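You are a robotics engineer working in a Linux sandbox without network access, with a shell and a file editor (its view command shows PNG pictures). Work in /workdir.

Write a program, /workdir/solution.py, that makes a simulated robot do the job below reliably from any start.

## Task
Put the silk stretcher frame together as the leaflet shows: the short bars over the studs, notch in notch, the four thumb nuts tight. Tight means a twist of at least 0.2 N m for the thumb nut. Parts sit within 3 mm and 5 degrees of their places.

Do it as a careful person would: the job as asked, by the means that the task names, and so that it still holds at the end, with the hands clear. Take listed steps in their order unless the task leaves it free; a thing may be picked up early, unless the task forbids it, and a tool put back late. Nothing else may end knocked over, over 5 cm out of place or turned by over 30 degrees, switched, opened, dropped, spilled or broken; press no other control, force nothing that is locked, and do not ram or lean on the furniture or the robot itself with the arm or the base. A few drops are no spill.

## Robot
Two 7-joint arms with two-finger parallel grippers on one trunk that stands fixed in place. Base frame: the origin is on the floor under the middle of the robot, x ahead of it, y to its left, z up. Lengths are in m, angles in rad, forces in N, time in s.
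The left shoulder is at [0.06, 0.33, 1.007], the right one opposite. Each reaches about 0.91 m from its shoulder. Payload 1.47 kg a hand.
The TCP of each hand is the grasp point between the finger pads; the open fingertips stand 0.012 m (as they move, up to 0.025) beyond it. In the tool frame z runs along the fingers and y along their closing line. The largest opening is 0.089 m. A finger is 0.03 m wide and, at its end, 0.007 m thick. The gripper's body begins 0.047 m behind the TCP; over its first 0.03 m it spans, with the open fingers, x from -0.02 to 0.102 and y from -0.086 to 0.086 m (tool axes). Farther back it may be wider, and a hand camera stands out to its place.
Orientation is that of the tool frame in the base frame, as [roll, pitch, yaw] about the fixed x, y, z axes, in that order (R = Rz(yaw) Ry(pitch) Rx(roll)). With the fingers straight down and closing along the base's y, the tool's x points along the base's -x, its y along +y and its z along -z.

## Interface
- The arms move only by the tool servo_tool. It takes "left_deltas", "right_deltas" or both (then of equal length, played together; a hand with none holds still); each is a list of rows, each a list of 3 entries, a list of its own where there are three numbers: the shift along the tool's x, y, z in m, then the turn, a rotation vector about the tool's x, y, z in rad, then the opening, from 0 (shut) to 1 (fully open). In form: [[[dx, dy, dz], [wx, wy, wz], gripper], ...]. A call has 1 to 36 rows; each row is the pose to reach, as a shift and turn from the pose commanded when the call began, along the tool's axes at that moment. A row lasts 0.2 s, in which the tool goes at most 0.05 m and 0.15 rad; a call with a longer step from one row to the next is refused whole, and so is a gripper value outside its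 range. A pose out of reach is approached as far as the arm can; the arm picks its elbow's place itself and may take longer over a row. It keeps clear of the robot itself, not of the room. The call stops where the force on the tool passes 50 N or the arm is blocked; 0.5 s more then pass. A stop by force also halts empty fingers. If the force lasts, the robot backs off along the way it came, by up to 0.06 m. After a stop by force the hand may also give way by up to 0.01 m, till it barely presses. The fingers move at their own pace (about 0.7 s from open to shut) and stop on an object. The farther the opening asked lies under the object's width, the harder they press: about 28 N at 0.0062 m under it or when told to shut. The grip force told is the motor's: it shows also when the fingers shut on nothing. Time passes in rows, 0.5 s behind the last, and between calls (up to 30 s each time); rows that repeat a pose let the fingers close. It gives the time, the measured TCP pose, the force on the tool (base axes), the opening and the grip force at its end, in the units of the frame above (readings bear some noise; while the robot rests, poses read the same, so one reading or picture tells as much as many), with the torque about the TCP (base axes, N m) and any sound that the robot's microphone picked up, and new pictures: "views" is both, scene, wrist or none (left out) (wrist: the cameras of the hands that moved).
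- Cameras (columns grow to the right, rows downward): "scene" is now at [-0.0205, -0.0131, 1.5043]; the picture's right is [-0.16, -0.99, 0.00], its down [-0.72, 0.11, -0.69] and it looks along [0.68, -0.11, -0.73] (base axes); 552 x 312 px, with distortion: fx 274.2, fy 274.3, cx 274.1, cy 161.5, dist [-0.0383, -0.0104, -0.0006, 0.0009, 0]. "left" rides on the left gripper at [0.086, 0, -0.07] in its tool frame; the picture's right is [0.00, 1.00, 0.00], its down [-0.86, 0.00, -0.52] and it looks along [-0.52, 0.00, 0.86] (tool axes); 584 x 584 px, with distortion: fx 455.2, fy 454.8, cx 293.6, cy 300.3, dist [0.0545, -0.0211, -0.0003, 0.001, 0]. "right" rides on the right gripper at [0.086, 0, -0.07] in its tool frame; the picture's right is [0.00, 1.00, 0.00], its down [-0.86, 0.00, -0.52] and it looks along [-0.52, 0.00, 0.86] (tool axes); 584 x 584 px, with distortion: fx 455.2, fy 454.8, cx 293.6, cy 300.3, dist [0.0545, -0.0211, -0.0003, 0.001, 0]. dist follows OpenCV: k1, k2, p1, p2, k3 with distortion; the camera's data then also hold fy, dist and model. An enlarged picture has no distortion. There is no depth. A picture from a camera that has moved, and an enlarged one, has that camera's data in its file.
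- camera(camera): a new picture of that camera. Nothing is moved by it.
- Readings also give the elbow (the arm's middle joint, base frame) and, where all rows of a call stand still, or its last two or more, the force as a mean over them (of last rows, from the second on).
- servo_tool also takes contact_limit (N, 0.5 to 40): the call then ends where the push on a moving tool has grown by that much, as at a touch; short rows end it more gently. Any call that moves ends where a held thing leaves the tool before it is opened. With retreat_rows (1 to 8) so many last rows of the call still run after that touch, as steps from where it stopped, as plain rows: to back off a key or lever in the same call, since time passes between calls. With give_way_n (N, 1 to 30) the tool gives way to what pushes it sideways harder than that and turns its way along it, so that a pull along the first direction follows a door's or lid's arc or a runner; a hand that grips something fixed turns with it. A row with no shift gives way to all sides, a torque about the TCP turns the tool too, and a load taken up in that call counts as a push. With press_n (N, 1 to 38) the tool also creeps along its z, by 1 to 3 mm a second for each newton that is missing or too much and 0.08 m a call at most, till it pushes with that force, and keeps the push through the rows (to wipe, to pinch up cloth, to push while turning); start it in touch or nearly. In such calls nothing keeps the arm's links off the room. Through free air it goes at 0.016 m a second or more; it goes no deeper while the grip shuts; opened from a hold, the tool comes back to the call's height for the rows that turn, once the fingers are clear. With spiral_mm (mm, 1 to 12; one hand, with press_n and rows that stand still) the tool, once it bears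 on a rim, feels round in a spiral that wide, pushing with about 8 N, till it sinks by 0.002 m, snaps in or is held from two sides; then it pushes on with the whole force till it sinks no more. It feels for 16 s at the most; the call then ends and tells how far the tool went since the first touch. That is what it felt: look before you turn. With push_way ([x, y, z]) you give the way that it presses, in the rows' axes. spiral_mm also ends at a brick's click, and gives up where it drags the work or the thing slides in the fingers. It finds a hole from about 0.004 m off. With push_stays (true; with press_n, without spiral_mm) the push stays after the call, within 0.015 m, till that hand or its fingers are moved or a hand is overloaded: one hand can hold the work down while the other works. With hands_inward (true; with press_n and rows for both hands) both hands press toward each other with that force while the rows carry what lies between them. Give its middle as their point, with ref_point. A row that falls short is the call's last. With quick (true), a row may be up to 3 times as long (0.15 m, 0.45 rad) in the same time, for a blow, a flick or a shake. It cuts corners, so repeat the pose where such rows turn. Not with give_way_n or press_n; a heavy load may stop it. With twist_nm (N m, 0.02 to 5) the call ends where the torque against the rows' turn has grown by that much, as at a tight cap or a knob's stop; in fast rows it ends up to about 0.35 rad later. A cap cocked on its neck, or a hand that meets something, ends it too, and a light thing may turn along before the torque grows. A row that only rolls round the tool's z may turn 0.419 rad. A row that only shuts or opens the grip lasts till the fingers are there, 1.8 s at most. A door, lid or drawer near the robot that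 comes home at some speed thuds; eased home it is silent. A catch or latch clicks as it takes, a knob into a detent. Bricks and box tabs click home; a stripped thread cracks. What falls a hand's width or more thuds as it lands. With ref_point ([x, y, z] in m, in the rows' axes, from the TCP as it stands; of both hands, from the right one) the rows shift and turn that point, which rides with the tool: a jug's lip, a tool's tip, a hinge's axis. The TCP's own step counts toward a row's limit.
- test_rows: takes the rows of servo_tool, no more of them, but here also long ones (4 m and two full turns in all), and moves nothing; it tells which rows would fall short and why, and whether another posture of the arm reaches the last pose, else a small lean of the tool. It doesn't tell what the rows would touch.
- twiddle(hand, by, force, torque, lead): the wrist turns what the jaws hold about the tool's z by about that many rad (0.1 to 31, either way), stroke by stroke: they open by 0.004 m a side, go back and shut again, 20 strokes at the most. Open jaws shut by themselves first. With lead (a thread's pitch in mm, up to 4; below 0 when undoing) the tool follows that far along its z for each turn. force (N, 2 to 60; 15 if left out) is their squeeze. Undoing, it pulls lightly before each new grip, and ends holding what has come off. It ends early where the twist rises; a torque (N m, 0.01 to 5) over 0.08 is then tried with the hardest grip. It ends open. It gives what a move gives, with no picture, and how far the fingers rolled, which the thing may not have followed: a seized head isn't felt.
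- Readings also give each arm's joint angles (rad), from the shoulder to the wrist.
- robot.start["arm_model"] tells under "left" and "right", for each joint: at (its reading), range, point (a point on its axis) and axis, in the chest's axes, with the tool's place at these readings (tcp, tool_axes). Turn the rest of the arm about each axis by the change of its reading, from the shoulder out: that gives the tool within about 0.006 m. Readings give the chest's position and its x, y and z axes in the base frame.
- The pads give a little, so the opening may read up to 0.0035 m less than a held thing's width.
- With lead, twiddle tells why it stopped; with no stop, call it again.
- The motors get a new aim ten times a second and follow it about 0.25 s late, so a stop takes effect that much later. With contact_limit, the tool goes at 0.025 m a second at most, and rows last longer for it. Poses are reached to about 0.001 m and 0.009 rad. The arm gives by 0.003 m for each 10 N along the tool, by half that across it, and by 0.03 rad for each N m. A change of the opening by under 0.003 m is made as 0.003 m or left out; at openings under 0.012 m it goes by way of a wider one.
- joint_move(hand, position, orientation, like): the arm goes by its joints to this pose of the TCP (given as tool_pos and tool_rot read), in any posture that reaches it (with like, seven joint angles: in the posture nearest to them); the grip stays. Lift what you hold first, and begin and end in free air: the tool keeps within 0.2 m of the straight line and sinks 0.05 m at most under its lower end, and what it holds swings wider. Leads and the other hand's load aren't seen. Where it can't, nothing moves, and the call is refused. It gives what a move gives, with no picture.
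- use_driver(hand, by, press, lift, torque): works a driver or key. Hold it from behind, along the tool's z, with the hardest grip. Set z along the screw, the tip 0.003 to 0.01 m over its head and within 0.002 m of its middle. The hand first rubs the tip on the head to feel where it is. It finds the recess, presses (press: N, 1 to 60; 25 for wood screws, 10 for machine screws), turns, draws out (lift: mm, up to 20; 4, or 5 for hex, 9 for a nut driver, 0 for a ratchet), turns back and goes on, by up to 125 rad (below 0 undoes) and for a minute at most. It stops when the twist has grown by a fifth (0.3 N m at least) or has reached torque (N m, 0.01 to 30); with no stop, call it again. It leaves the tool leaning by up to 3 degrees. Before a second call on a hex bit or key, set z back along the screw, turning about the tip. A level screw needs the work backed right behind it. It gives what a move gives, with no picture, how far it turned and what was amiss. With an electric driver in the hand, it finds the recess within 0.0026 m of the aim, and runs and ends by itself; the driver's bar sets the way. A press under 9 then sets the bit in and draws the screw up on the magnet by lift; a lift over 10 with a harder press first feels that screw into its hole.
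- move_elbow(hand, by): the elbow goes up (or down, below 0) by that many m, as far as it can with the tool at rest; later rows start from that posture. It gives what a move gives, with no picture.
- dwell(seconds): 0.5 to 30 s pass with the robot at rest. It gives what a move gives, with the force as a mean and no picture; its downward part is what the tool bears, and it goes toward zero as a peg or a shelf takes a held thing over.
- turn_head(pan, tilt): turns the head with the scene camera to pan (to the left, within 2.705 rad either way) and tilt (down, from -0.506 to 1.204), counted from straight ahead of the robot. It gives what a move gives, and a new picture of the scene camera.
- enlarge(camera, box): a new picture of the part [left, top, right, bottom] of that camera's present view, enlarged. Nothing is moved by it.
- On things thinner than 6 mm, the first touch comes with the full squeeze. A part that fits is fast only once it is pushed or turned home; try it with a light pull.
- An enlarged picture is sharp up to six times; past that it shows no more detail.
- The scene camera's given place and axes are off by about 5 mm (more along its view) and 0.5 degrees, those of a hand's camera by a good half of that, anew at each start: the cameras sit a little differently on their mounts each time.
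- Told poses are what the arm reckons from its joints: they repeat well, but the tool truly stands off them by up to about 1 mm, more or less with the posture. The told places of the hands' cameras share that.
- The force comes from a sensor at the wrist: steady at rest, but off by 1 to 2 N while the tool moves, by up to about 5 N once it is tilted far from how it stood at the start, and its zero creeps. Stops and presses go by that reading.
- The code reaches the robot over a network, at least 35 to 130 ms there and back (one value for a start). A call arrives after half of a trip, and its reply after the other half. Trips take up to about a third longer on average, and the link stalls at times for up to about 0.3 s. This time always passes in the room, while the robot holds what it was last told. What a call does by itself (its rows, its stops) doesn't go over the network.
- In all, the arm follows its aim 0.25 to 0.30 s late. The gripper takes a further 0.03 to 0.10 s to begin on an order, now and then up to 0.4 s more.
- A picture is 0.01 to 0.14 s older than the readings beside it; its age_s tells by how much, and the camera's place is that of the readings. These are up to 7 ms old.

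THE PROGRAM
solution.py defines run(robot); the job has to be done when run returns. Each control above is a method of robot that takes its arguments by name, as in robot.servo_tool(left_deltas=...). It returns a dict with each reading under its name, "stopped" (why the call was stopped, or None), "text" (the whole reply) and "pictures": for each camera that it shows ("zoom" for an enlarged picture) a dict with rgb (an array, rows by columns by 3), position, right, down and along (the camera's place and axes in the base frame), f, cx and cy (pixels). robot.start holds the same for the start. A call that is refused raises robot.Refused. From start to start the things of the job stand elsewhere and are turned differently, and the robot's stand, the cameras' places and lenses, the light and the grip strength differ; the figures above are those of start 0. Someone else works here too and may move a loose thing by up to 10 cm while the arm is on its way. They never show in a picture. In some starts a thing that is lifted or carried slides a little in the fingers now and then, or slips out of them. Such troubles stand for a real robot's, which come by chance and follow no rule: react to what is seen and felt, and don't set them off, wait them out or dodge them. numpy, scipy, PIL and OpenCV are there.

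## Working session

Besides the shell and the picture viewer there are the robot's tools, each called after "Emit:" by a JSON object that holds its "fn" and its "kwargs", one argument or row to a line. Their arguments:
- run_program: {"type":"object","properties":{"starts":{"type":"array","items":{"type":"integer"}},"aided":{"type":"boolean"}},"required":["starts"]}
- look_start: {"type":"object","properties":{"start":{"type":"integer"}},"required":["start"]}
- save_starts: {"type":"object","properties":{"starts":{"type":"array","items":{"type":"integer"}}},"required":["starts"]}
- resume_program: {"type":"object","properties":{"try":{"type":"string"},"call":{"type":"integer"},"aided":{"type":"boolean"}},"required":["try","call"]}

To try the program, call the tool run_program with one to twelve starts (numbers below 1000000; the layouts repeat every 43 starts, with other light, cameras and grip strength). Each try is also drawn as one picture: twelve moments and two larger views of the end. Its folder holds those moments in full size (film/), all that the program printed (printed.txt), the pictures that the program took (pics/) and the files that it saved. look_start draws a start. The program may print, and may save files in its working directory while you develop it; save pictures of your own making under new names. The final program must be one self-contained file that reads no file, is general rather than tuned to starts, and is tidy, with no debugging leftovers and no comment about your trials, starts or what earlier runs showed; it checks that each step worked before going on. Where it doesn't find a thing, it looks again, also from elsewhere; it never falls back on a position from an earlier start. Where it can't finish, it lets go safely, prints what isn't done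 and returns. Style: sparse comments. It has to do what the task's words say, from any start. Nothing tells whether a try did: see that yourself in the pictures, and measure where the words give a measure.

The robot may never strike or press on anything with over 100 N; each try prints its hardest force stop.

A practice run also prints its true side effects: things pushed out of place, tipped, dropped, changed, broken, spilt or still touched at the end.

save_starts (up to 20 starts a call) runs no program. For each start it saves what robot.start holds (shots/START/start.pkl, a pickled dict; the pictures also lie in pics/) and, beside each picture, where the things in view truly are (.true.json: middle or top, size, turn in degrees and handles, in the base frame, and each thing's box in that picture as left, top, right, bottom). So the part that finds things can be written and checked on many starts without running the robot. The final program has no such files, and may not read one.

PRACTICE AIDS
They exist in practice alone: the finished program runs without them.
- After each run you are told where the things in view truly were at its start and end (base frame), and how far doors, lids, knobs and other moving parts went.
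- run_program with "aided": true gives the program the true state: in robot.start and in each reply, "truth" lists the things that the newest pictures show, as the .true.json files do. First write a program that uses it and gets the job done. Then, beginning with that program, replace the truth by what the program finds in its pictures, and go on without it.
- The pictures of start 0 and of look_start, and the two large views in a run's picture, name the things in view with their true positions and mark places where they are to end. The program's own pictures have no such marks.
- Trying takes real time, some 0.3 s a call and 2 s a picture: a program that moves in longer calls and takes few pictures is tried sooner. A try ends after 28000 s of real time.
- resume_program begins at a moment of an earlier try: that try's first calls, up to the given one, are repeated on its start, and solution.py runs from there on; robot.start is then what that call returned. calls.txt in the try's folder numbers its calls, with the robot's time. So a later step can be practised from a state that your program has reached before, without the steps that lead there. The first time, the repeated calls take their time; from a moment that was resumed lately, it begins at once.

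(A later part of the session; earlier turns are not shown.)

```bash
cd /workdir && ls && wc -l src/*.py && cat build.sh && cat src/a_head.py && cat src/b_vision.py
```

```text
__pycache__
build.sh
dev
pics
runs
shots
solution.py
src
start0
   82 src/a_head.py
  493 src/b_vision.py
  160 src/c_arm.py
  154 src/d_plan.py
  468 src/e_job.py
   88 src/z_dev.py
 1445 total
#!/bin/bash
# build.sh [final | resume STATE.pkl [survey]]
cd /workdir
if [ "$1" = final ]; then cat src/[a-e]_*.py | grep -v '# DEV$' | sed 's/  # FINAL$//' > solution.py
else cat src/[a-e]_*.py src/z_dev.py | grep -v '# FINAL$' > solution.py; fi
if [ "$1" = resume ]; then python -c "
import base64,zlib,sys
print('_RESUME, _RESURVEY =', repr(base64.b64encode(zlib.compress(open('$2','rb').read()))), ',', bool('$3'))" >> solution.py; fi
python -m py_compile solution.py && wc -l solution.py
if [ "$1" = short ]; then echo "SKIP_TIGHTEN = True" >> solution.py; fi
"""Assembles the silk stretcher frame: two long bars, two short bars, four thumb nuts."""
import itertools
from collections import namedtuple

import cv2
import numpy as np
from scipy import ndimage
from scipy.optimize import linear_sum_assignment
from scipy.spatial.transform import Rotation

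# Parts (m). A part's frame lies under its middle, with x along a bar.
HALF_LENGTH = {"long": 0.15, "short": 0.10, "nut": 0.0135}
HEIGHT = {"long": 0.018, "short": 0.018, "nut": 0.015}
COUNT = {"long": 2, "short": 2, "nut": 4}
NAME = {"long": "long bar", "short": "short bar", "nut": "thumb nut"}
BARS = ("long", "short")
HALF_WIDTH = 0.014
HALF_NOTCH, EDGE_ROUNDING = 0.0145, 0.0002
STUD_AT, STUD_TOP, STUD_RADIUS = 0.115, 0.028, 0.003
HOLE_AT, HOLE_RADIUS = 0.065, 0.0038
NUT_RADIUS, NUT_BORE = 0.0132, 0.00325
COLLAR_RADIUS, COLLAR_HEIGHT, COLLAR_BORE = 0.008, 0.005, 0.0038
THREAD_START, THREAD_LEAD = 0.0235, 0.001 / (2 * np.pi)
TWIST_NEEDED, TWIST_WANTED = 0.24, 0.3

# Heights count from the bench top. Its rough height serves until each arm has measured it.
BENCH_HEIGHT = 0.9
TRAVEL = 0.078
BOARD_COLOUR = np.array([160.0, 125.0, 95.0], np.float32)

# Robot
FULL_OPENING, LOOK_OPENING, STROKE_OPENING = 0.089, 0.055, 0.038
TIP_LENGTH = 0.0253
WRIST_BACK, WRIST_ASIDE, ARM_LENGTH = 0.247, 0.076, 0.649
WRIST_RANGE = 2.7
CAMERA_AT = np.array([0.0863, 0.0, -0.07])
# Corners of the hand in its own axes, and the ground that the closed fingers need beside a part.
HAND = np.array([(x, way * y, z) for way in (1, -1) for x, y, z in (
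    (0.015, 0.03, 0.02), (-0.015, 0.03, 0.02), (0.02, 0.068, -0.04), (-0.02, 0.068, -0.04), (0.035, 0.051, -0.08),
    (-0.035, 0.051, -0.08), (-0.06, 0.025, -0.1), (0.108, 0.022, -0.055), (0.06, 0.022, -0.06), (0.0, 0.05, -0.16))])
FINGERS = np.array(list(itertools.product(np.linspace(-0.015, 0.015, 7), (-0.024, -0.019, -0.014, 0.014, 0.019, 0.024), [0.0])))
DOWN = np.diag([-1.0, 1.0, -1.0])
UP = np.array([0.0, 0.0, 1.0])


class Setback(Exception):
    """A step did not go as planned; the scene has to be looked at again."""


def turn(vector):
    return Rotation.from_rotvec(vector).as_matrix()


def rot_z(angle):
    return turn([0.0, 0.0, angle])


def wrap(angle, period=2 * np.pi):
    return (angle + period / 2) % period - period / 2


def heading(angle):
    return np.array([np.cos(angle), np.sin(angle), 0.0])


def tool_axes(yaw, lean=0.0):
    """Fingers down; the camera sits opposite `yaw`, and `lean` tips the hand about its closing line."""
    return rot_z(yaw) @ turn([0.0, lean, 0.0]) @ DOWN


def apart(one, other):
    """Distance seen from above."""
    return np.linalg.norm(np.asarray(one)[..., :2] - np.asarray(other)[..., :2], axis=-1)


def nearest(points, point):
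    return points[np.argmin(apart(points, point))]


def without(things, *unwanted):
    return [thing for thing in things if all(thing is not other for other in unwanted)]


X, Y, Z, YAW, PITCH, ROLL = range(6)
LIGHT, BRASS, WARM, WOOD = range(4)


class Part:
    def __init__(self, kind, pos, yaw=0.0, pitch=0.0, roll=0.0):
        self.kind, self.state = kind, np.array([*pos, yaw, pitch, roll], float)

    pos = property(lambda self: self.state[:3])
    yaw = property(lambda self: self.state[YAW])
    pitch = property(lambda self: self.state[PITCH])
    tilt = property(lambda self: np.arccos(self.axes()[2, 2]))
    middle = property(lambda self: self.point(0.0, 0.0, 0.01 if self.kind == "nut" else 0.009))

    def copy(self):
        return Part(self.kind, self.pos, *self.state[YAW:])

    def axes(self):
        (c, cp, cr), (s, sp, sr) = np.cos(self.state[YAW:]), np.sin(self.state[YAW:])
        return np.array([[c * cp, -s, c * sp], [s * cp, c, s * sp], [-sp, 0.0, cp]]) @ [[1, 0, 0], [0, cr, -sr], [0, sr, cr]]

    def point(self, along, across=0.0, up=0.0):
        return self.pos + self.axes() @ [along, across, up]

    def heights(self):
        """Its lowest and its highest point, studs aside."""
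        along, across, up = self.axes()[2]
        if self.kind == "nut":
            levels, radii = np.array([0.0, COLLAR_HEIGHT, HEIGHT["nut"]]), np.array([COLLAR_RADIUS, NUT_RADIUS, NUT_RADIUS])
            spread = radii * np.hypot(along, across)
        else:
            levels, spread = np.array([0.0, HEIGHT[self.kind]]), abs(along) * HALF_LENGTH[self.kind] + abs(across) * HALF_WIDTH
        return self.pos[2] + (up * levels - spread).min(), self.pos[2] + (up * levels + spread).max()

    def rest_at(self, point):
        """Moves it, turned as it is, so that it rests on the point."""
        self.state[:3] += np.asarray(point) - [*self.middle[:2], self.heights()[0]]
        return self

    def distance(self, points):
        """Signed distance of points from the footprint, seen from above."""
        local = (np.asarray(points)[..., :2] - self.middle[:2]) @ rot_z(self.yaw)[:2, :2]
        if self.kind == "nut":
            return np.linalg.norm(local, axis=-1) - HALF_LENGTH["nut"]
        over = np.abs(local) - [HALF_LENGTH[self.kind], HALF_WIDTH]
        return np.linalg.norm(np.maximum(over, 0), axis=-1) + np.minimum(over.max(-1), 0)

    def joints(self):
        """Where a bar's two studs or holes are, at its foot."""
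        along = STUD_AT if self.kind == "long" else HOLE_AT
        return np.array([self.point(along), self.point(-along)])

    def rim(self):
        """Points that cover the footprint's outline."""
        if self.kind == "nut":
            local = ring(HALF_LENGTH["nut"], 12)[:, :2]
        else:
            half = HALF_LENGTH[self.kind]
            local = np.array(list(itertools.product(np.arange(-half, half + 1e-6, 0.01), (-HALF_WIDTH, 0, HALF_WIDTH))))
        return self.middle[:2] + local @ rot_z(self.yaw)[:2, :2].T


def ring(radius, count):
    angle = np.arange(count) * 2 * np.pi / count
    return radius * np.c_[np.cos(angle), np.sin(angle), np.zeros(count)]


class View:
    """A picture with its camera. `mount` holds corrections to its place (3) and axes (3), and the bench height."""

    def __init__(self, picture, mount):
        self.told_eye = np.array(picture["position"], float)
        self.told_axes = Rotation.from_matrix(np.column_stack([picture[k] for k in ("right", "down", "along")])).as_matrix()
        self.focal = np.array([picture["f"], picture.get("fy", picture["f"])])
        self.centre = np.array([picture["cx"], picture["cy"]])
        self.dist = np.array(picture.get("dist", np.zeros(5)), float)
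        self.mount = mount
        rgb = cv2.GaussianBlur(np.asarray(picture["rgb"], np.float32), (0, 0), 0.7)
        red, green, blue = np.moveaxis(rgb, -1, 0)
        brown = (red > 1.08 * green) & (green > 1.05 * blue) & (green > 50) & (green < 1.75 * blue)
        if brown.mean() > 0.02:
            rgb *= BOARD_COLOUR / np.median(rgb[brown & (green <= np.percentile(green[brown], 80))], axis=0)
        red, green, blue = np.moveaxis(rgb, -1, 0)
        warm = 600 * (red - blue) / (red + green + blue + 30)
        self.layers = np.dstack([(red + green) / 2, 1.5 * (green - blue), warm, np.minimum(warm, 60)])
        black = ((rgb.max(-1) < 95) & (red - blue < 16)).astype(np.uint8)
        labels, _ = ndimage.label(cv2.morphologyEx(black, cv2.MORPH_OPEN, np.ones((5, 5))))
        fingers = np.isin(labels, np.setdiff1d(labels[-1], [0]))
        self.clear = 1 - cv2.dilate(fingers.astype(np.float32), np.ones((11, 11)))

    def camera(self):
        eye = self.told_eye + self.told_axes @ self.mount[:3] - self.mount[6] * UP
        return eye, self.told_axes @ turn(self.mount[3:6])

    def project(self, points):
        eye, axes = self.camera()
        local = (points - eye) @ axes
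        depth = np.maximum(local[..., 2], 1e-3)
        x, y = local[..., 0] / depth, local[..., 1] / depth
        k1, k2, p1, p2, k3 = self.dist
        r2 = np.minimum(x * x + y * y, 2.0)
        gain = 1 + r2 * (k1 + r2 * (k2 + r2 * k3))
        bent = np.stack([x * gain + 2 * p1 * x * y + p2 * (r2 + 2 * x * x),
                         y * gain + p1 * (r2 + 2 * y * y) + 2 * p2 * x * y], -1)
        return bent * self.focal + self.centre

    def sees(self, points, others=()):
        """Which points lie in the picture, behind neither a finger nor one of the other parts."""
        seen = sample(self.clear, self.project(points)) > 0.99
        eye = self.camera()[0]
        for other in others:
            top = other.heights()[1]
            for level in (top, top - 0.007, top - 0.014):
                ratio = (level - eye[2]) / (points[..., 2:] - eye[2])
                seen &= (points[..., 2] > level + 0.003) | (other.distance(eye + ratio * (points - eye)) > 0.002)
        return seen


def sample(image, pixels):
    """Bilinear samples at an array of (column, row); zero outside the image."""
    flat = np.clip(pixels, -10, 1e4).astype(np.float32).reshape(-1, pixels.shape[-2], 2)
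    return cv2.remap(image, flat, None, cv2.INTER_LINEAR).reshape(pixels.shape[:-1] + image.shape[2:])


def edge_rows(points, darker, group, layers=(LIGHT, WOOD), tangent=None):
    """Rows of: a point on an edge, the way from bright to dark, the tangent, the layers that show it and its group."""
    darker = np.broadcast_to(darker, points.shape)
    tangent = np.cross(UP, darker) if tangent is None else np.broadcast_to(tangent, points.shape)
    return np.c_[points, darker, tangent, np.tile([*layers, group], (len(points), 1))]


def bar_outline(kind, eye):
    """Edge rows of a bar seen from `eye`, in the bar's frame. Groups: two sides, two ends, two studs or holes."""
    def line(start, end, darker, group, count):
        points = np.linspace([*start, top], [*end, top], count)
        # A narrow strip of side face blurs into the top edge, so its lower edge is used then.
        strip = (eye - points) @ darker * top / max(eye[2], 0.03)
        points[(strip > 0) & (strip < 0.0015), 2] = 0.0
        return edge_rows(points, darker, group)

    top, half = HEIGHT[kind], HALF_WIDTH - EDGE_ROUNDING
    for group, sign in enumerate((1, -1)):
        ahead, aside = np.array([sign, 0, 0]), np.array([0, sign, 0])
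        end = sign * (HALF_LENGTH[kind] - EDGE_ROUNDING)
        yield line((-0.096, sign * half), (0.096, sign * half), aside, group, 49)
        yield line((end, -0.011), (end, 0.011), ahead, 2 + group, 12)
        if kind == "short":
            yield edge_rows(ring(HOLE_RADIUS, 20) + [sign * HOLE_AT, 0, top], -ring(1, 20), 4 + group, (LIGHT, LIGHT))
            continue
        for way in (1, -1):
            wall = sign * (STUD_AT - way * (HALF_NOTCH + EDGE_ROUNDING))
            yield edge_rows(np.linspace([wall, -0.011, top], [wall, 0.011, top], 8), way * ahead, 2 + group)
            yield line((sign * 0.133, way * half), (sign * 0.147, way * half), way * aside * sign, 2 + group, 6)
        foot = STUD_AT * ahead
        away = np.arctan2(*(foot - eye)[1::-1])
        for flank in (heading(away + np.pi / 2), heading(away - np.pi / 2)):
            shank = foot + STUD_RADIUS * flank + np.outer(np.linspace(0.021, 0.026, 5), UP)
            yield edge_rows(shank, -flank, 4 + group, (WARM, LIGHT), UP + heading(away))
        cap = np.array([heading(away + angle) for angle in np.linspace(-1.1, 1.1, 9)])
        yield edge_rows(foot + STUD_RADIUS * cap + (STUD_TOP - 0.001) * UP, -cap, 4 + group, (WARM, LIGHT))


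def nut_outline(eye, tilt):
    """Edge rows of a nut seen from `eye`, in the nut's frame. Groups: rim, bore, collar."""
    def silhouette(points, tangent, outward, group):
        """Those of the points that the nut's other step neither hides nor backs."""
        radius, low, high = steps[not group]
        ahead = (np.linspace(low, high, 8)[:, None, None] - points[:, 2:]) / (sight[2] + 1e-9)
        bare = apart(points + ahead * sight, (0, 0)).min(0) > radius + 0.0008
        normal = np.cross(np.broadcast_to(tangent, points.shape), sight)
        normal *= np.sign((normal * outward).sum(1, keepdims=True)) / (np.linalg.norm(normal, axis=1, keepdims=True) + 1e-9)
        return edge_rows(points, normal, group, (BRASS, BRASS), tangent)[bare]

    top, radial = HEIGHT["nut"], ring(1, 48)
    steps = (NUT_RADIUS, COLLAR_HEIGHT, top), (COLLAR_RADIUS, 0.0, COLLAR_HEIGHT - 0.001)
    sight = (eye - top / 2 * UP) / np.linalg.norm(eye - top / 2 * UP)
    near = radial @ sight > 0
    if abs(sight[2]) > 0.3:
        bore = ring(NUT_BORE, 20) + top * UP if sight[2] > 0 else ring(COLLAR_BORE, 20) + 0.0007 * UP
        yield edge_rows(bore, -ring(1, 20), 1, (BRASS, LIGHT))
    if tilt < 0.3:
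        yield edge_rows(NUT_RADIUS * radial + top * UP, radial, 0, (BRASS, LIGHT))
    elif tilt > np.pi - 0.3:
        yield edge_rows(NUT_RADIUS * radial + COLLAR_HEIGHT * UP, radial, 0, (BRASS, LIGHT))
        yield edge_rows(COLLAR_RADIUS * radial, radial, 2, (BRASS, LIGHT))[radial @ sight > 0.12]
    else:
        for radius, level, facing, group in ((NUT_RADIUS, top, 1, 0), (NUT_RADIUS, COLLAR_HEIGHT, -1, 0), (COLLAR_RADIUS, 0.0, -1, 2)):
            outer = radial[near != (facing * sight[2] > 0)]
            yield silhouette(radius * outer + level * UP, np.cross(UP, outer), outer + facing * UP, group)
        for way in (1, -1):
            flank = heading(np.arctan2(sight[1], sight[0]) + way * np.pi / 2)
            yield silhouette(NUT_RADIUS * flank + np.outer(np.linspace(0.006, 0.014, 5), UP), UP, flank, 0)


class Edges:
    """The visible edge points of a part in one view, and where the picture shows them."""

    def __init__(self, part, view, others=()):
        self.part, self.view = part, view
        axes = part.axes()
        eye = (view.camera()[0] - part.pos) @ axes
        rows = np.vstack(list(nut_outline(eye, part.tilt) if part.kind == "nut" else bar_outline(part.kind, eye)))
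        rows = rows[view.sees(part.pos + rows[:, :3] @ axes.T, others)]
        self.local, self.layers, self.group = rows[:, :3], rows[:, 9:11].astype(int), rows[:, 11].astype(int)
        points = part.pos + self.local @ axes.T
        self.pixels = view.project(points)
        darker, tangent = (view.project(points + 1e-4 * rows[:, k:k + 3] @ axes.T) - self.pixels for k in (3, 6))
        normal = tangent[:, ::-1] * [1, -1] / (np.linalg.norm(tangent, axis=1, keepdims=True) + 1e-12)
        self.scale = np.abs((darker * normal).sum(1)) / 1e-4 + 1e-6
        self.normal = normal * np.sign((darker * normal).sum(1))[:, None]
        self.found = np.zeros(len(rows), bool)
        self.sigma = np.hypot(0.35, 0.00012 * self.scale)

    def predicted(self):
        return self.view.project(self.part.pos + self.local @ self.part.axes().T)

    def drop(self, pixels, reach):
        """How much darker it gets across the edge at `pixels` (..., point, 2), over `reach` pixels each way."""
        gap = self.normal * reach[:, None]
        fall = sample(self.view.layers, pixels - gap) - sample(self.view.layers, pixels + gap)
        index = np.arange(len(self.local))
        fall = np.maximum(fall[..., index, self.layers[:, 0]], fall[..., index, self.layers[:, 1]])
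        return fall * (sample(self.view.clear, pixels) > 0.99)

    def snap(self, span):
        """Moves each point to the strongest edge within `span` metres."""
        if not len(self.local):
            return self
        steps = np.linspace(-1, 1, 25)
        reach = np.maximum(span * self.scale, 2.0)
        offsets = steps[:, None] * reach
        fall = self.drop(self.pixels + offsets[..., None] * self.normal, np.clip(0.0004 * self.scale, 1.0, 2.0))
        best = np.argmax(fall * (1 - 0.3 * steps[:, None] ** 2), axis=0)
        index = np.arange(len(best))
        peak = fall[best, index]
        weight = np.maximum(fall - 0.6 * peak, 0) * (np.abs(offsets - offsets[best, index]) < 2.5)
        self.pixels = self.pixels + self.normal * ((weight * offsets).sum(0) / (weight.sum(0) + 1e-9))[:, None]
        self.found = (peak > 7) & (best > 0) & (best < len(steps) - 1)
        return self

    def misfit(self):
        return ((self.predicted() - self.pixels) * self.normal).sum(1) / self.sigma

    def support(self, *groups):
        """Share of the visible points (of these groups) that the picture bears out; None if too few are in view."""
        chosen = np.isin(self.group, groups) if groups else np.ones(len(self.group), bool)
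        if chosen.sum() < 8:
            return None
        return float((self.found & (np.abs(self.misfit()) < 3.0))[chosen].mean())


def adjust(matches, knobs, rounds=4):
    """Robust least squares. A knob is ([(array, index), ...], spread of its prior)."""
    def shift(slots, amount):
        for array, index in slots:
            array[index] += amount

    def residuals():
        return np.concatenate([m.misfit()[m.found] for m in matches])

    prior = np.array([spread for _, spread in knobs]) ** -2.0
    moved = np.zeros(len(knobs))
    for _ in range(rounds):
        base = residuals()
        if len(base) < 6:
            return
        columns = []
        for slots, _ in knobs:
            shift(slots, 1e-5)
            columns.append((residuals() - base) / 1e-5)
            shift(slots, -1e-5)
        slope = np.array(columns)
        weight = 1 / (1 + (base / max(1.5, 1.5 * np.median(np.abs(base)))) ** 2)
        step = -np.linalg.solve((slope * weight) @ slope.T + np.diag(prior), (slope * weight) @ base + prior * moved)
        moved += step
        for (slots, _), amount in zip(knobs, step):
            shift(slots, amount)


def search(part, view, reach, others=()):
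    """Moves the part to the best of a grid of poses; `reach` maps a coordinate to (half range, step)."""
    edges = Edges(part, view, others)
    if len(edges.local) < 12:
        return
    slopes = []
    for index in reach:
        part.state[index] += 1e-5
        slopes.append((edges.predicted() - edges.pixels) / 1e-5)
        part.state[index] -= 1e-5
    grid = np.array(list(itertools.product(*[np.arange(-round(half / step), round(half / step) + 1) * step
                                             for half, step in reach.values()])))
    pixels = edges.pixels + np.tensordot(grid, np.array(slopes), 1)
    fall = edges.drop(pixels, np.maximum(0.0011 * edges.scale, 1.3))
    score = np.clip(fall, -10, 45) @ np.where(edges.group < 2, 1.0, 2.0)
    part.state[list(reach)] += grid[np.argmax(score)]


def locate(guess, view, reach=0.006, others=(), free=()):
    """Fits a part near `guess` to a view. Gives its Edges, whose part holds the fitted pose."""
    part = guess.copy()
    is_bar = part.kind != "nut"
    if reach:
        grid = {X: (reach, 0.0012), Y: (reach, 0.0012)}
        if is_bar:
            grid[YAW] = (min(6 * reach, 0.06), 0.012)
        search(part, view, grid, others)
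    knobs = [([(part.state, index)], 0.003 if index <= Z else 0.03) for index in (X, Y, *((YAW,) if is_bar else ()), *free)]
    for span in (0.002, 0.0012, 0.0008):
        edges = Edges(part, view, others).snap(span)
        adjust([edges], knobs, 2)
    if is_bar and edges.found[edges.group >= 2].sum() < 6:
        along = part.axes()[:, 0]
        part.state[:3] -= (part.pos - guess.pos) @ along * along
    return edges


class Grid:
    """The bench seen from above: rows run along x, columns along y."""
    STEP = 0.002
    xs, ys = np.arange(0.2, 0.9, STEP), np.arange(-0.75, 0.7, STEP)
    points = np.stack(np.meshgrid(xs, ys, indexing="ij"), -1)

    @classmethod
    def lookup(cls, field, points):
        cells = (np.asarray(points)[..., :2] - cls.points[0, 0]) / cls.STEP
        return ndimage.map_coordinates(field, np.moveaxis(cells, -1, 0), order=1, mode="nearest")

    @classmethod
    def depth(cls, mask):
        """How far each cell lies inside the mask (below 0: outside)."""
        return (ndimage.distance_transform_edt(mask) - ndimage.distance_transform_edt(~mask)) * cls.STEP

    @classmethod
    def flatten(cls, view, level):
        """The view's layers on the plane at `level`, and how sharply each cell is seen (0 where it is not)."""
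        points = np.dstack([cls.points, np.full(cls.points.shape[:2], level)])
        pixels = view.project(points)
        eye = view.camera()[0]
        sharpness = (eye[2] - level) / np.linalg.norm(points - eye, axis=-1) ** 3
        return sample(view.layers, pixels), sharpness * (sample(view.clear, pixels) > 0.99)

    @classmethod
    def mosaic(cls, views, level):
        layers, sharpness = zip(*[cls.flatten(view, level) for view in views])
        best = np.argmax(sharpness, axis=0)
        merged = np.take_along_axis(np.array(layers), best[None, ..., None], 0)[0]
        return merged * (np.max(sharpness, axis=0) > 0)[..., None]


class Board:
    """The bare brown strip of the bench that the parts lie on."""

    def __init__(self, views):
        votes = np.zeros((2,) + Grid.points.shape[:2])
        for view in views:
            layers, sharpness = Grid.flatten(view, 0.0)
            votes += [sharpness * (layers[..., WARM] > 60) * (layers[..., LIGHT] > 40), sharpness]
        labels, count = ndimage.label(ndimage.binary_opening(votes[0] > 0.4 * votes[1], iterations=3))
        if not count:
            raise Setback("the bench is not in view")
        mask = ndimage.binary_fill_holes(labels == 1 + np.argmax(np.bincount(labels.ravel())[1:]))
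        self.front = np.median(Grid.xs[np.argmax(mask, 0)[mask.any(0)]])
        right = np.percentile(Grid.ys[np.argmax(mask, 1)[mask.any(1)]], 30)
        behind = ~mask & (Grid.points[..., 0] > self.front + 0.2) & (Grid.points[..., 1] > right + 0.04)
        self.inside, self.free = Grid.depth(mask), -Grid.depth(behind)

    def margin(self, points):
        return Grid.lookup(self.inside, points).min(-1)

    def room(self, points):
        """Distance of the points from whatever stands behind the strip; the leaflet there leans back."""
        return Grid.lookup(self.free, points - points[..., 2:] * [0.3, 0.0, 0.0]).min(-1)


def peaks(score, floor, apart, limit):
    top = (score == ndimage.maximum_filter(score, apart)) & (score > floor)
    cells = np.argwhere(top)
    return cells[np.argsort(-score[top])[:limit]]


def bar_candidates(light, near):
    """Places where a bright ridge of a bar's width runs for 0.2 m."""
    rows, columns = light.shape
    size = int(np.hypot(rows, columns)) + 1
    best, best_yaw = np.zeros_like(light), np.zeros_like(light)
    for degrees in range(0, 180, 3):
        warp = cv2.getRotationMatrix2D((columns / 2, rows / 2), degrees, 1.0)
        warp[:, 2] += [(size - columns) / 2, (size - rows) / 2]
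        turned = cv2.warpAffine(light, warp, (size, size))
        inner = np.minimum(*(np.roll(cv2.blur(turned, (3, 5)), k, 0) for k in (3, -3)))
        outer = np.maximum(*(np.roll(cv2.blur(turned, (3, 3)), k, 0) for k in (10, -10)))
        ridge = np.clip(inner - outer, 0, 35)
        beyond = cv2.blur(ridge, (9, 1))
        score = cv2.blur(ridge, (99, 1)) - 0.1 * (np.roll(beyond, 56, 1) + np.roll(beyond, -56, 1))
        score = cv2.warpAffine(score, warp, (columns, rows), flags=cv2.INTER_LINEAR | cv2.WARP_INVERSE_MAP)
        best_yaw[score > best] = np.pi / 2 - np.radians(degrees)
        best = np.maximum(best, score)
    return [([*Grid.points[i, j], 0.0], best_yaw[i, j]) for i, j in peaks(best * near, 14, 13, 14)]


def nut_candidates(layers, near):
    """Places of a yellow or glaring disc with a darker bore."""
    radius = np.hypot(*np.mgrid[-11:12, -11:12]) * Grid.STEP

    def mean(image, low, high):
        band = (radius >= low) & (radius < high)
        return cv2.filter2D(image, -1, band / band.sum())

    score = np.zeros(layers.shape[:2], np.float32)
    for layer in (BRASS, LIGHT):
        image = np.ascontiguousarray(layers[..., layer])
        disc = mean(image, 0.005, 0.012)
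        score = np.maximum(score, disc - np.maximum(mean(image, 0.015, 0.021), mean(image, 0, 0.0025)))
    return [[*Grid.points[i, j], 0.0] for i, j in peaks(score * near, 18, 9, 14)]


def credibility(edges):
    """0 to 1: how well the fit shows a part of just this kind."""
    shares = [edges.support(group) for group in range(2 if edges.part.kind == "nut" else 6)]
    seen = [share for share in shares if share is not None]
    if len(seen) < max(2, len(shares) - 3):
        return 0.0
    return float(np.mean(seen) * min(1.0, 0.3 + 1.5 * min(seen)) * (len(seen) / len(shares)) ** 0.25)


def borne_out(edges):
    """Whether an expected part is there, judged by what is in view of it."""
    groups = ((0,), (1,)) if edges.part.kind == "nut" else ((0, 1), (2, 3, 4, 5))
    seen = [share for share in (edges.support(*group) for group in groups) if share is not None]
    return bool(seen) and min(seen) > 0.55


def best_fit(guess, views, reach, others=(), free=()):
    """The fit in the most telling of the views."""
    ranked = sorted(views, key=lambda view: -np.sqrt(Edges(guess, view, others).scale).sum())[:2]
    return max((locate(guess, view, reach, others, free) for view in ranked), key=credibility)


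def find_parts(views, board):
    """Fits of all upright parts on the board, the most credible first."""
    near = board.inside > -0.006
    light = np.ascontiguousarray(Grid.mosaic(views, HEIGHT["long"])[..., LIGHT])
    fits = [best_fit(Part(kind, pos, yaw), views, 0.006, free=(Z, PITCH))
            for pos, yaw in bar_candidates(light, near) for kind in BARS]
    for view in views:
        layers, sharpness = Grid.flatten(view, HEIGHT["nut"])
        fits += [locate(Part("nut", pos), view, 0.003) for pos in nut_candidates(layers, near & (sharpness > 0))]
    return sorted(fits, key=lambda edges: -credibility(edges) - 1e-5 * edges.scale.sum() / (len(edges.scale) + 1))


def coincide(one, other):
    if "nut" in (one.kind, other.kind):
        return one.kind == other.kind and other.distance(one.pos) < 0.006
    return other.distance(one.pos) < 0.004 and abs(wrap(one.yaw - other.yaw, np.pi)) < 0.3


def identify(views, board, known):
    """The parts in view. Those that still lie where they were known keep their identity."""
    parts = []
    for part in known:
        edges = best_fit(part, views, 0.008, without(known, part))
        if borne_out(edges) and credibility(edges) > 0.6:
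            part.state[:] = edges.part.state
            parts.append(part)
    if len(parts) < sum(COUNT.values()):
        for edges in find_parts(views, board):
            part = Part(edges.part.kind, edges.part.pos * [1, 1, 0], edges.part.yaw)
            wanted = sum(other.kind == part.kind for other in parts) < COUNT[part.kind]
            if wanted and credibility(edges) > 0.72 and not any(coincide(part, other) for other in parts):
                parts.append(locate(part, edges.view, 0.004).part)
    return parts


def calibrate(parts, views):
    """Fits the views' common mount together with the parts. Gives the matches that it rests on."""
    mount = views[0].mount
    matches, knobs = [], [([(mount, index)], spread) for index, spread in enumerate([0.004] * 3 + [0.01] * 3 + [0.02])]
    for part in parts:
        fits = [locate(part, view, 0.012, without(parts, part), (Z, PITCH)) for view in views]
        fits = [edges for edges in fits if credibility(edges) > 0.55]
        if fits:
            part.state[[X, Y]] = np.mean([edges.part.pos[:2] for edges in fits], axis=0)
            for edges in fits:
                edges.part = part
            matches += fits
            knobs += [([(part.state, index)], spread) for index, spread in ((X, 0.02), (Y, 0.02), (YAW, 0.1))]
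    if matches:
        adjust(matches, knobs, 8)
        for span in (0.0012, 0.0008):
            matches = [Edges(edges.part, edges.view).snap(span) for edges in matches]
            adjust(matches, knobs, 3)
    return matches
```

```bash
cd /workdir && cat src/c_arm.py && cat src/d_plan.py
```

```text
class Arm:
    """One arm, with the part that it holds. A pose is (position, yaw, lean)."""

    def __init__(self, robot, name):
        self.robot, self.name = robot, name
        self.side = 1.0 if name == "left" else -1.0
        self.mount = np.r_[np.zeros(6), BENCH_HEIGHT]
        first_joint = robot.start["arm_model"][name]["point"][0]
        self.shoulder = np.array(robot.start["chest position"]) + first_joint - BENCH_HEIGHT * UP
        self.opening = FULL_OPENING
        self.load = self.load_offset = self.load_turn = self.fit_error = None
        self.biases = []
        self.read(robot.start)
        self.aim = self.told, self.axes

    pos = property(lambda self: self.told - self.mount[6] * UP)

    def read(self, reply):
        def get(key):
            return np.array(reply[f"{self.name}_{key}"], float)

        self.reply = reply
        self.joints, self.torque, self.width = get("joint angles"), get("torque"), float(get("width"))
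        self.axes = Rotation.from_euler("xyz", get("tool_rot")).as_matrix()
        # The position readings are brought into line with the camera's told place.
        picture = (reply.get("pictures") or {}).get(self.name)
        if picture:
            self.biases.append(picture["position"] - self.axes @ CAMERA_AT - get("tool_pos"))
        self.told = get("tool_pos") + (self.biases[-1] if picture else np.mean(self.biases, axis=0))
        self.lean = np.arctan2(self.axes[2, 0], -self.axes[2, 2])
        yaw = np.arctan2(-self.axes[0, 1], self.axes[1, 1])
        self.yaw = self.unwound(self.pos, yaw, self.side * self.joints[6])
        if self.load:
            self.load.state[:] = np.r_[self.pos + self.axes @ self.load_offset, self.load_turn + [self.yaw, self.lean]]

    def bearing(self, pos):
        return np.arctan2(pos[1] - self.shoulder[1], pos[0] - self.shoulder[0])

    def yaw_for(self, pos, wrist):
        return self.bearing(pos) + np.pi + wrist

    def wrist_angle(self, pos, yaw):
        return wrap(yaw - self.yaw_for(pos, 0.0))

    def unwound(self, pos, yaw, wrist=0.0):
        """The same yaw, counted so that going straight to it never crosses the last joint's stop."""
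        return self.yaw_for(pos, wrist + wrap(self.wrist_angle(pos, yaw) - wrist))

    def spare_reach(self, pos, yaw=0.0, lean=0.0):
        along = tool_axes(yaw, lean)[:, 2] if lean else -UP
        span = pos - WRIST_BACK * along - self.shoulder
        axial = span @ along
        stretch = np.hypot(np.sqrt(span @ span - axial ** 2) - WRIST_ASIDE, axial)
        return min(ARM_LENGTH - stretch, self.side * pos[1] + 0.26)

    def reaches(self, point):
        return self.spare_reach(np.array([*point[:2], TRAVEL])) > 0.012

    def look(self):
        pictures = self.robot.camera(camera=self.name)["pictures"]
        self.read({**self.reply, "pictures": pictures})
        picture = pictures[self.name]
        note("pic", keep(picture, self))  # DEV
        return View(picture, self.mount)

    def row(self, shift=(0.0, 0.0, 0.0), spin=(0.0, 0.0, 0.0)):
        return [np.asarray(shift).tolist(), np.asarray(spin).tolist(), min(self.opening / FULL_OPENING, 1.0)]

    def servo(self, rows, trust=0.0, **options):
        """Plays rows; gives whether they were stopped. Rows count from the commanded pose, so that is tracked."""
        reply = self.robot.servo_tool(**{f"{self.name}_deltas": rows}, views="none", **options)
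        self.read(reply)
        pos, axes = self.aim[0] + self.aim[1] @ rows[-1][0], self.aim[1] @ turn(rows[-1][1])
        lag, twist = self.told - pos, Rotation.from_matrix(axes.T @ self.axes).as_rotvec()
        if reply["stopped"] or np.linalg.norm(lag) > 0.005:
            trust = 1.0
        self.aim = pos + trust * lag, axes @ turn(trust * twist)
        if self.load and self.width < 0.012:
            kind, self.load = self.load.kind, None
            raise Setback(f"the {NAME[kind]} slipped out of the fingers")
        return bool(reply["stopped"])

    def follow(self, poses, step, **options):
        """Goes through the poses along straight lines; gives whether it was stopped."""
        last = np.r_[self.aim[0] - self.mount[6] * UP, self.yaw, self.lean]
        path = []
        for pose in poses:
            gap = np.r_[tuple(pose)] - last
            count = int(np.ceil(max(np.linalg.norm(gap[:3]) / step, np.linalg.norm(gap[3:]) / 0.125, 1e-6)))
            path += [last + gap * k / count for k in range(1, count + 1)]
            last = path[-1]
        path.append(last)
        while path:
            count = 1
            while count < min(len(path), 36) and abs(path[count][3] - self.yaw) < 2.8:
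                count += 1
            pos, axes = self.aim
            rows = [self.row((q[:3] + self.mount[6] * UP - pos) @ axes, Rotation.from_matrix(axes.T @ tool_axes(*q[3:])).as_rotvec())
                    for q in path[:count]]
            path = path[count:]
            if self.servo(rows, 0.0 if options or path else 0.3, **options):
                return True
        return False

    def go(self, *poses, step=0.04):
        if self.follow(poses, step) or np.linalg.norm(self.pos - poses[-1][0]) > 0.008:
            note("stop", self.reply["stopped"], self.pos, poses[-1], self.joints, [l for l in self.reply["text"].splitlines() if not l.startswith(("left_", "right_", "time", "chest", "head"))])  # DEV
            raise Setback(f"the {self.name} arm was held up on its way")

    def is_twisted(self):
        """Whether the shoulder joints have wound up against each other, as they do over many moves."""
        return abs(self.joints[2]) > 0.9

    def untwist(self, pos, yaw):
        """Goes by the joints to a pose in free air, with the elbow upright; gives whether there was a way."""
        posture = [-self.side * self.bearing(pos), 0.0, 0.0, 1.6, 0.0, 1.6, self.side * self.wrist_angle(pos, yaw)]
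        try:
            self.read(self.robot.joint_move(hand=self.name, position=(pos + self.mount[6] * UP).tolist(), like=posture,
                                            orientation=Rotation.from_matrix(tool_axes(yaw)).as_euler("xyz").tolist()))
        except self.robot.Refused:
            note("untwist refused", self.name, self.pos, pos, self.joints)  # DEV
            return False
        note("untwisted", self.name, self.pos, self.joints)  # DEV
        self.aim = self.told, self.axes
        return True

    def rise_to(self, height):
        if self.pos[2] < height:
            self.go((np.array([*self.pos[:2], height]), self.yaw, self.lean), step=0.015)

    def lower(self, pose, beyond=0.0, force=4.0, step=0.002):
        """Feels its way down to the pose, or a little beyond; gives how far above the pose it ended."""
        pos, yaw, lean = pose
        self.follow([(pos - beyond * UP, yaw, lean)], step, contact_limit=force)
        return self.pos[2] - pos[2]

    def set_opening(self, opening):
        self.opening = opening
        self.servo([self.row()])

    def hold(self, part):
        """Notes where the part lies in the hand; from now on it rides along."""
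        part.state[YAW] = self.yaw + (0.0 if part.kind == "nut" else wrap(part.yaw - self.yaw, np.pi))
        self.load = part
        self.load_offset = (part.pos - self.pos) @ self.axes
        self.load_turn = part.state[YAW:] - [self.yaw, self.lean]

    def pose_for(self, target, yaw, height=0.0):
        """The pose near `yaw` that brings the held part to the target, or so much higher."""
        if target.kind != "nut":
            yaw += wrap(target.yaw - self.load_turn[0] - yaw, np.pi)
        lean = -self.load_turn[1]
        pos = target.pos + height * UP - tool_axes(yaw, lean) @ self.load_offset
        return pos, self.unwound(pos, yaw), lean

    def release(self, gap=0.005):
        self.load = None
        self.set_opening(min(self.width + 2 * gap, FULL_OPENING))


Stance = namedtuple("Stance", "cost yaw space")
Plan = namedtuple("Plan", "cost part target arm shift lean pick place")
NO_WAY = 50.0


def shortfall(value, wanted):
    return max(0.0, 1.0 - value / wanted) ** 2


def grip_point(part, yaw, shift=0.0, lean=0.0):
    """Where the TCP is when the fingertips hold the part's sides just above its foot."""
    tips = (0.005 if part.kind == "nut" else 0.003) + 0.014 * np.sin(lean)
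    middle = part.pos + shift * heading(yaw) + 0.009 * UP
    return middle - tool_axes(yaw, lean)[:, 2] * (TIP_LENGTH - (0.009 - tips) / np.cos(lean))


def clearance(points, parts):
    return min((part.distance(points).min() for part in parts), default=1.0)


class Site:
    """Where the frame is built, with its long bars across the robot's front."""

    def __init__(self, x, y):
        self.centre = np.array([x, y, 0.0])
        self.lanes = [Part("long", [x + way * HOLE_AT, y, 0.0], np.pi / 2) for way in (1, -1)]
        self.ends = [Part("short", [x, y + way * STUD_AT, 0.0]) for way in (1, -1)]
        self.studs = np.vstack([lane.joints() for lane in self.lanes])
        self.viewpoint = np.array([x - 0.05, y, 0.2]), np.pi, 0.25

    def distance(self, points):
        over = np.abs(np.asarray(points)[..., :2] - self.centre[:2]) - [HALF_LENGTH["short"], HALF_LENGTH["long"]]
        return np.linalg.norm(np.maximum(over, 0), axis=-1)

    def blocked_by(self, part):
        return part.kind != "long" and self.distance(part.rim()).min() < 0.02

    def targets(self, kind):
        return {"long": [lane.pos for lane in self.lanes], "short": [end.pos for end in self.ends], "nut": self.studs}[kind]


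class Planner:
    """Chooses where to build, and how to take and put each part."""

    def __init__(self, arms, board):
        self.arms, self.board = arms, board

    def choose_site(self, parts):
        xs = self.board.front + np.arange(0.11, 0.161, 0.01)
        sites = [Site(x, y) for x in xs for y in np.arange(-0.3, 0.301, 0.01)]
        site = min(sites, key=lambda site: self.site_cost(site, parts))
        if self.site_cost(site, parts) >= NO_WAY:
            raise Setback("there is no place on the bench that both arms reach")
        return site

    def site_cost(self, site, parts):
        reach = min(arm.spare_reach(stud + 0.1 * UP) for arm in self.arms for stud in site.studs
                    if arm.side * (stud[1] - site.centre[1]) > 0)
        if reach < 0.01 or min(arm.spare_reach(*site.viewpoint) for arm in self.arms) < 0.005:
            return NO_WAY
        margin = self.board.margin(np.vstack([bar.rim() for bar in site.lanes + site.ends]))
        swing = self.board.room(np.vstack([stud + ring(0.112, 16) + 0.1 * UP for stud in site.studs]))
        if margin < 0.004 or swing < 0.0:
            return NO_WAY
        cost = 3 * shortfall(reach, 0.05) + 2 * shortfall(margin, 0.03) + 3 * shortfall(swing, 0.02)
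        cost += sum(site.blocked_by(part) for part in parts)
        for kind in COUNT:
            relays = [[not any(arm.reaches(part.pos) and arm.reaches(target) for arm in self.arms) for target in site.targets(kind)]
                      for part in parts if part.kind == kind]
            cost += (1.0 if kind == "nut" else 3.0) * np.array(relays)[linear_sum_assignment(relays)].sum()
        return cost + abs(site.centre[1])

    def stance(self, arm, part, shift, lean, others):
        """The best way to have the fingers round a part that lies so."""
        best = Stance(np.inf, 0.0, 0.0)
        in_the_way = [other for other in others if other.pos[2] + HEIGHT[other.kind] > part.pos[2] + 0.004]
        for yaw in np.arange(24) * np.pi / 12 if part.kind == "nut" else (part.yaw, part.yaw + np.pi):
            pos = grip_point(part, yaw, shift, lean)
            reach = arm.spare_reach(np.array([*pos[:2], TRAVEL]), yaw, lean)
            wrist = WRIST_RANGE - abs(arm.wrist_angle(pos, yaw))
            if reach < 0.002 or wrist < 0:
                continue
            room = self.board.room(pos + HAND @ tool_axes(yaw, lean).T)
            space = clearance(part.pos + (FINGERS + [shift, 0, 0]) @ rot_z(yaw).T, in_the_way)
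            cost = (2 * shortfall(reach, 0.04) + shortfall(wrist, 0.9) + 3 * shortfall(room, 0.02) + 4 * shortfall(space, 0.014)
                    + 0.05 * abs(arm.wrist_angle(pos, yaw)) + NO_WAY * (space < 0.001))
            best = min(best, Stance(cost, yaw, space))
        return best

    def picks(self, part, parts, leans=(0.0,)):
        """Plans, still without a target, for all ways to take the part; the best first."""
        shifts = {"long": (0, 0.02, -0.02, 0.04, -0.04), "short": (0, 0.025, -0.025), "nut": (0,)}[part.kind]
        plans = []
        for arm, shift, lean in itertools.product(self.arms, shifts, leans):
            pick = self.stance(arm, part, shift, lean, without(parts, part))
            cost = pick.cost + 25 * abs(shift) + 5 * lean + 0.3 * (not arm.reaches(part.pos) or arm.side * part.pos[1] < 0)
            plans.append(Plan(cost, part, None, arm, shift, lean, pick, None))
        return sorted((plan for plan in plans if np.isfinite(plan.cost)), key=lambda plan: plan.cost)

    def ease(self, part, parts):
        return min((plan.cost for plan in self.picks(part, parts)), default=NO_WAY / 2)

    def complete(self, picks, target, parts):
        """The best of the picks for bringing the part to this target."""
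        best = Plan(np.inf, *[None] * 7)
        for plan in picks:
            if plan.cost < best.cost:
                place = self.stance(plan.arm, target, plan.shift, plan.lean, without(parts, plan.part))
                if plan.cost + place.cost < best.cost:
                    best = plan._replace(cost=plan.cost + place.cost, target=target, place=place)
        return best

    def delivery(self, movers, targets, parts):
        """The best direct move of one of the movers to one of the targets, if there is a fair one."""
        plans = []
        for part in movers:
            picks = self.picks(part, parts)
            rivals = [other for other in without(parts, part) if other.kind == part.kind]
            plans += [self.complete(picks, target, parts) for target in targets if clearance(target.rim(), rivals) > 0.008]
        return min((plan for plan in plans if plan.cost < 16), key=lambda plan: plan.cost + self.flexibility(plan), default=None)

    def flexibility(self, plan):
        """What both arms reach is left for later."""
        return sum(all(arm.reaches(thing.pos) for arm in self.arms) for thing in (plan.part, plan.target))

    def spots(self, part, parts, site):
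        """Free places for the part, the nearest first."""
        others = without(parts, part)
        xs, ys = self.board.front + np.arange(0.035, 0.25, 0.015), np.arange(-0.54, 0.5, 0.015)
        for x, y in sorted(itertools.product(xs, ys), key=lambda point: apart(point, part.pos)):
            for yaw in (0.0,) if part.kind == "nut" else (np.pi / 2, 0.0):
                spot = Part(part.kind, [x, y, 0.0], yaw)
                rim = spot.rim()
                if clearance(rim, others + [site] * bool(site)) > 0.028 and self.board.margin(rim) > 0.02:
                    yield spot

    def detour(self, part, goals, parts, site):
        """The best move of the part to a free spot from which some arm can bring it to one of the goals."""
        picks = self.picks(part, parts, (0.0, 0.25, 0.45))
        carriers = [arm for arm in self.arms if any(arm.reaches(goal) for goal in goals)]
        plans, fallback = [], []
        for spot in self.spots(part, parts, site):
            if not any(plan.arm.reaches(spot.pos) for plan in picks):
                continue
            found = plans if any(arm.reaches(spot.pos) for arm in carriers) and apart(spot.pos, part.pos) > 0.01 else fallback
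            if len(found) < 25:
                plan = self.complete(picks, spot, parts)
                onward = 0.5 * (not all(arm.reaches(spot.pos) for arm in carriers)) + 6 * (found is fallback)
                found.append(plan._replace(cost=plan.cost + onward + 2 * apart(spot.pos, part.pos)))
            if len(plans) >= 25 and min(plan.cost for plan in plans) < picks[0].cost + 6:
                break
        return min(plans + fallback, key=lambda plan: plan.cost, default=Plan(np.inf, *[None] * 7))
```

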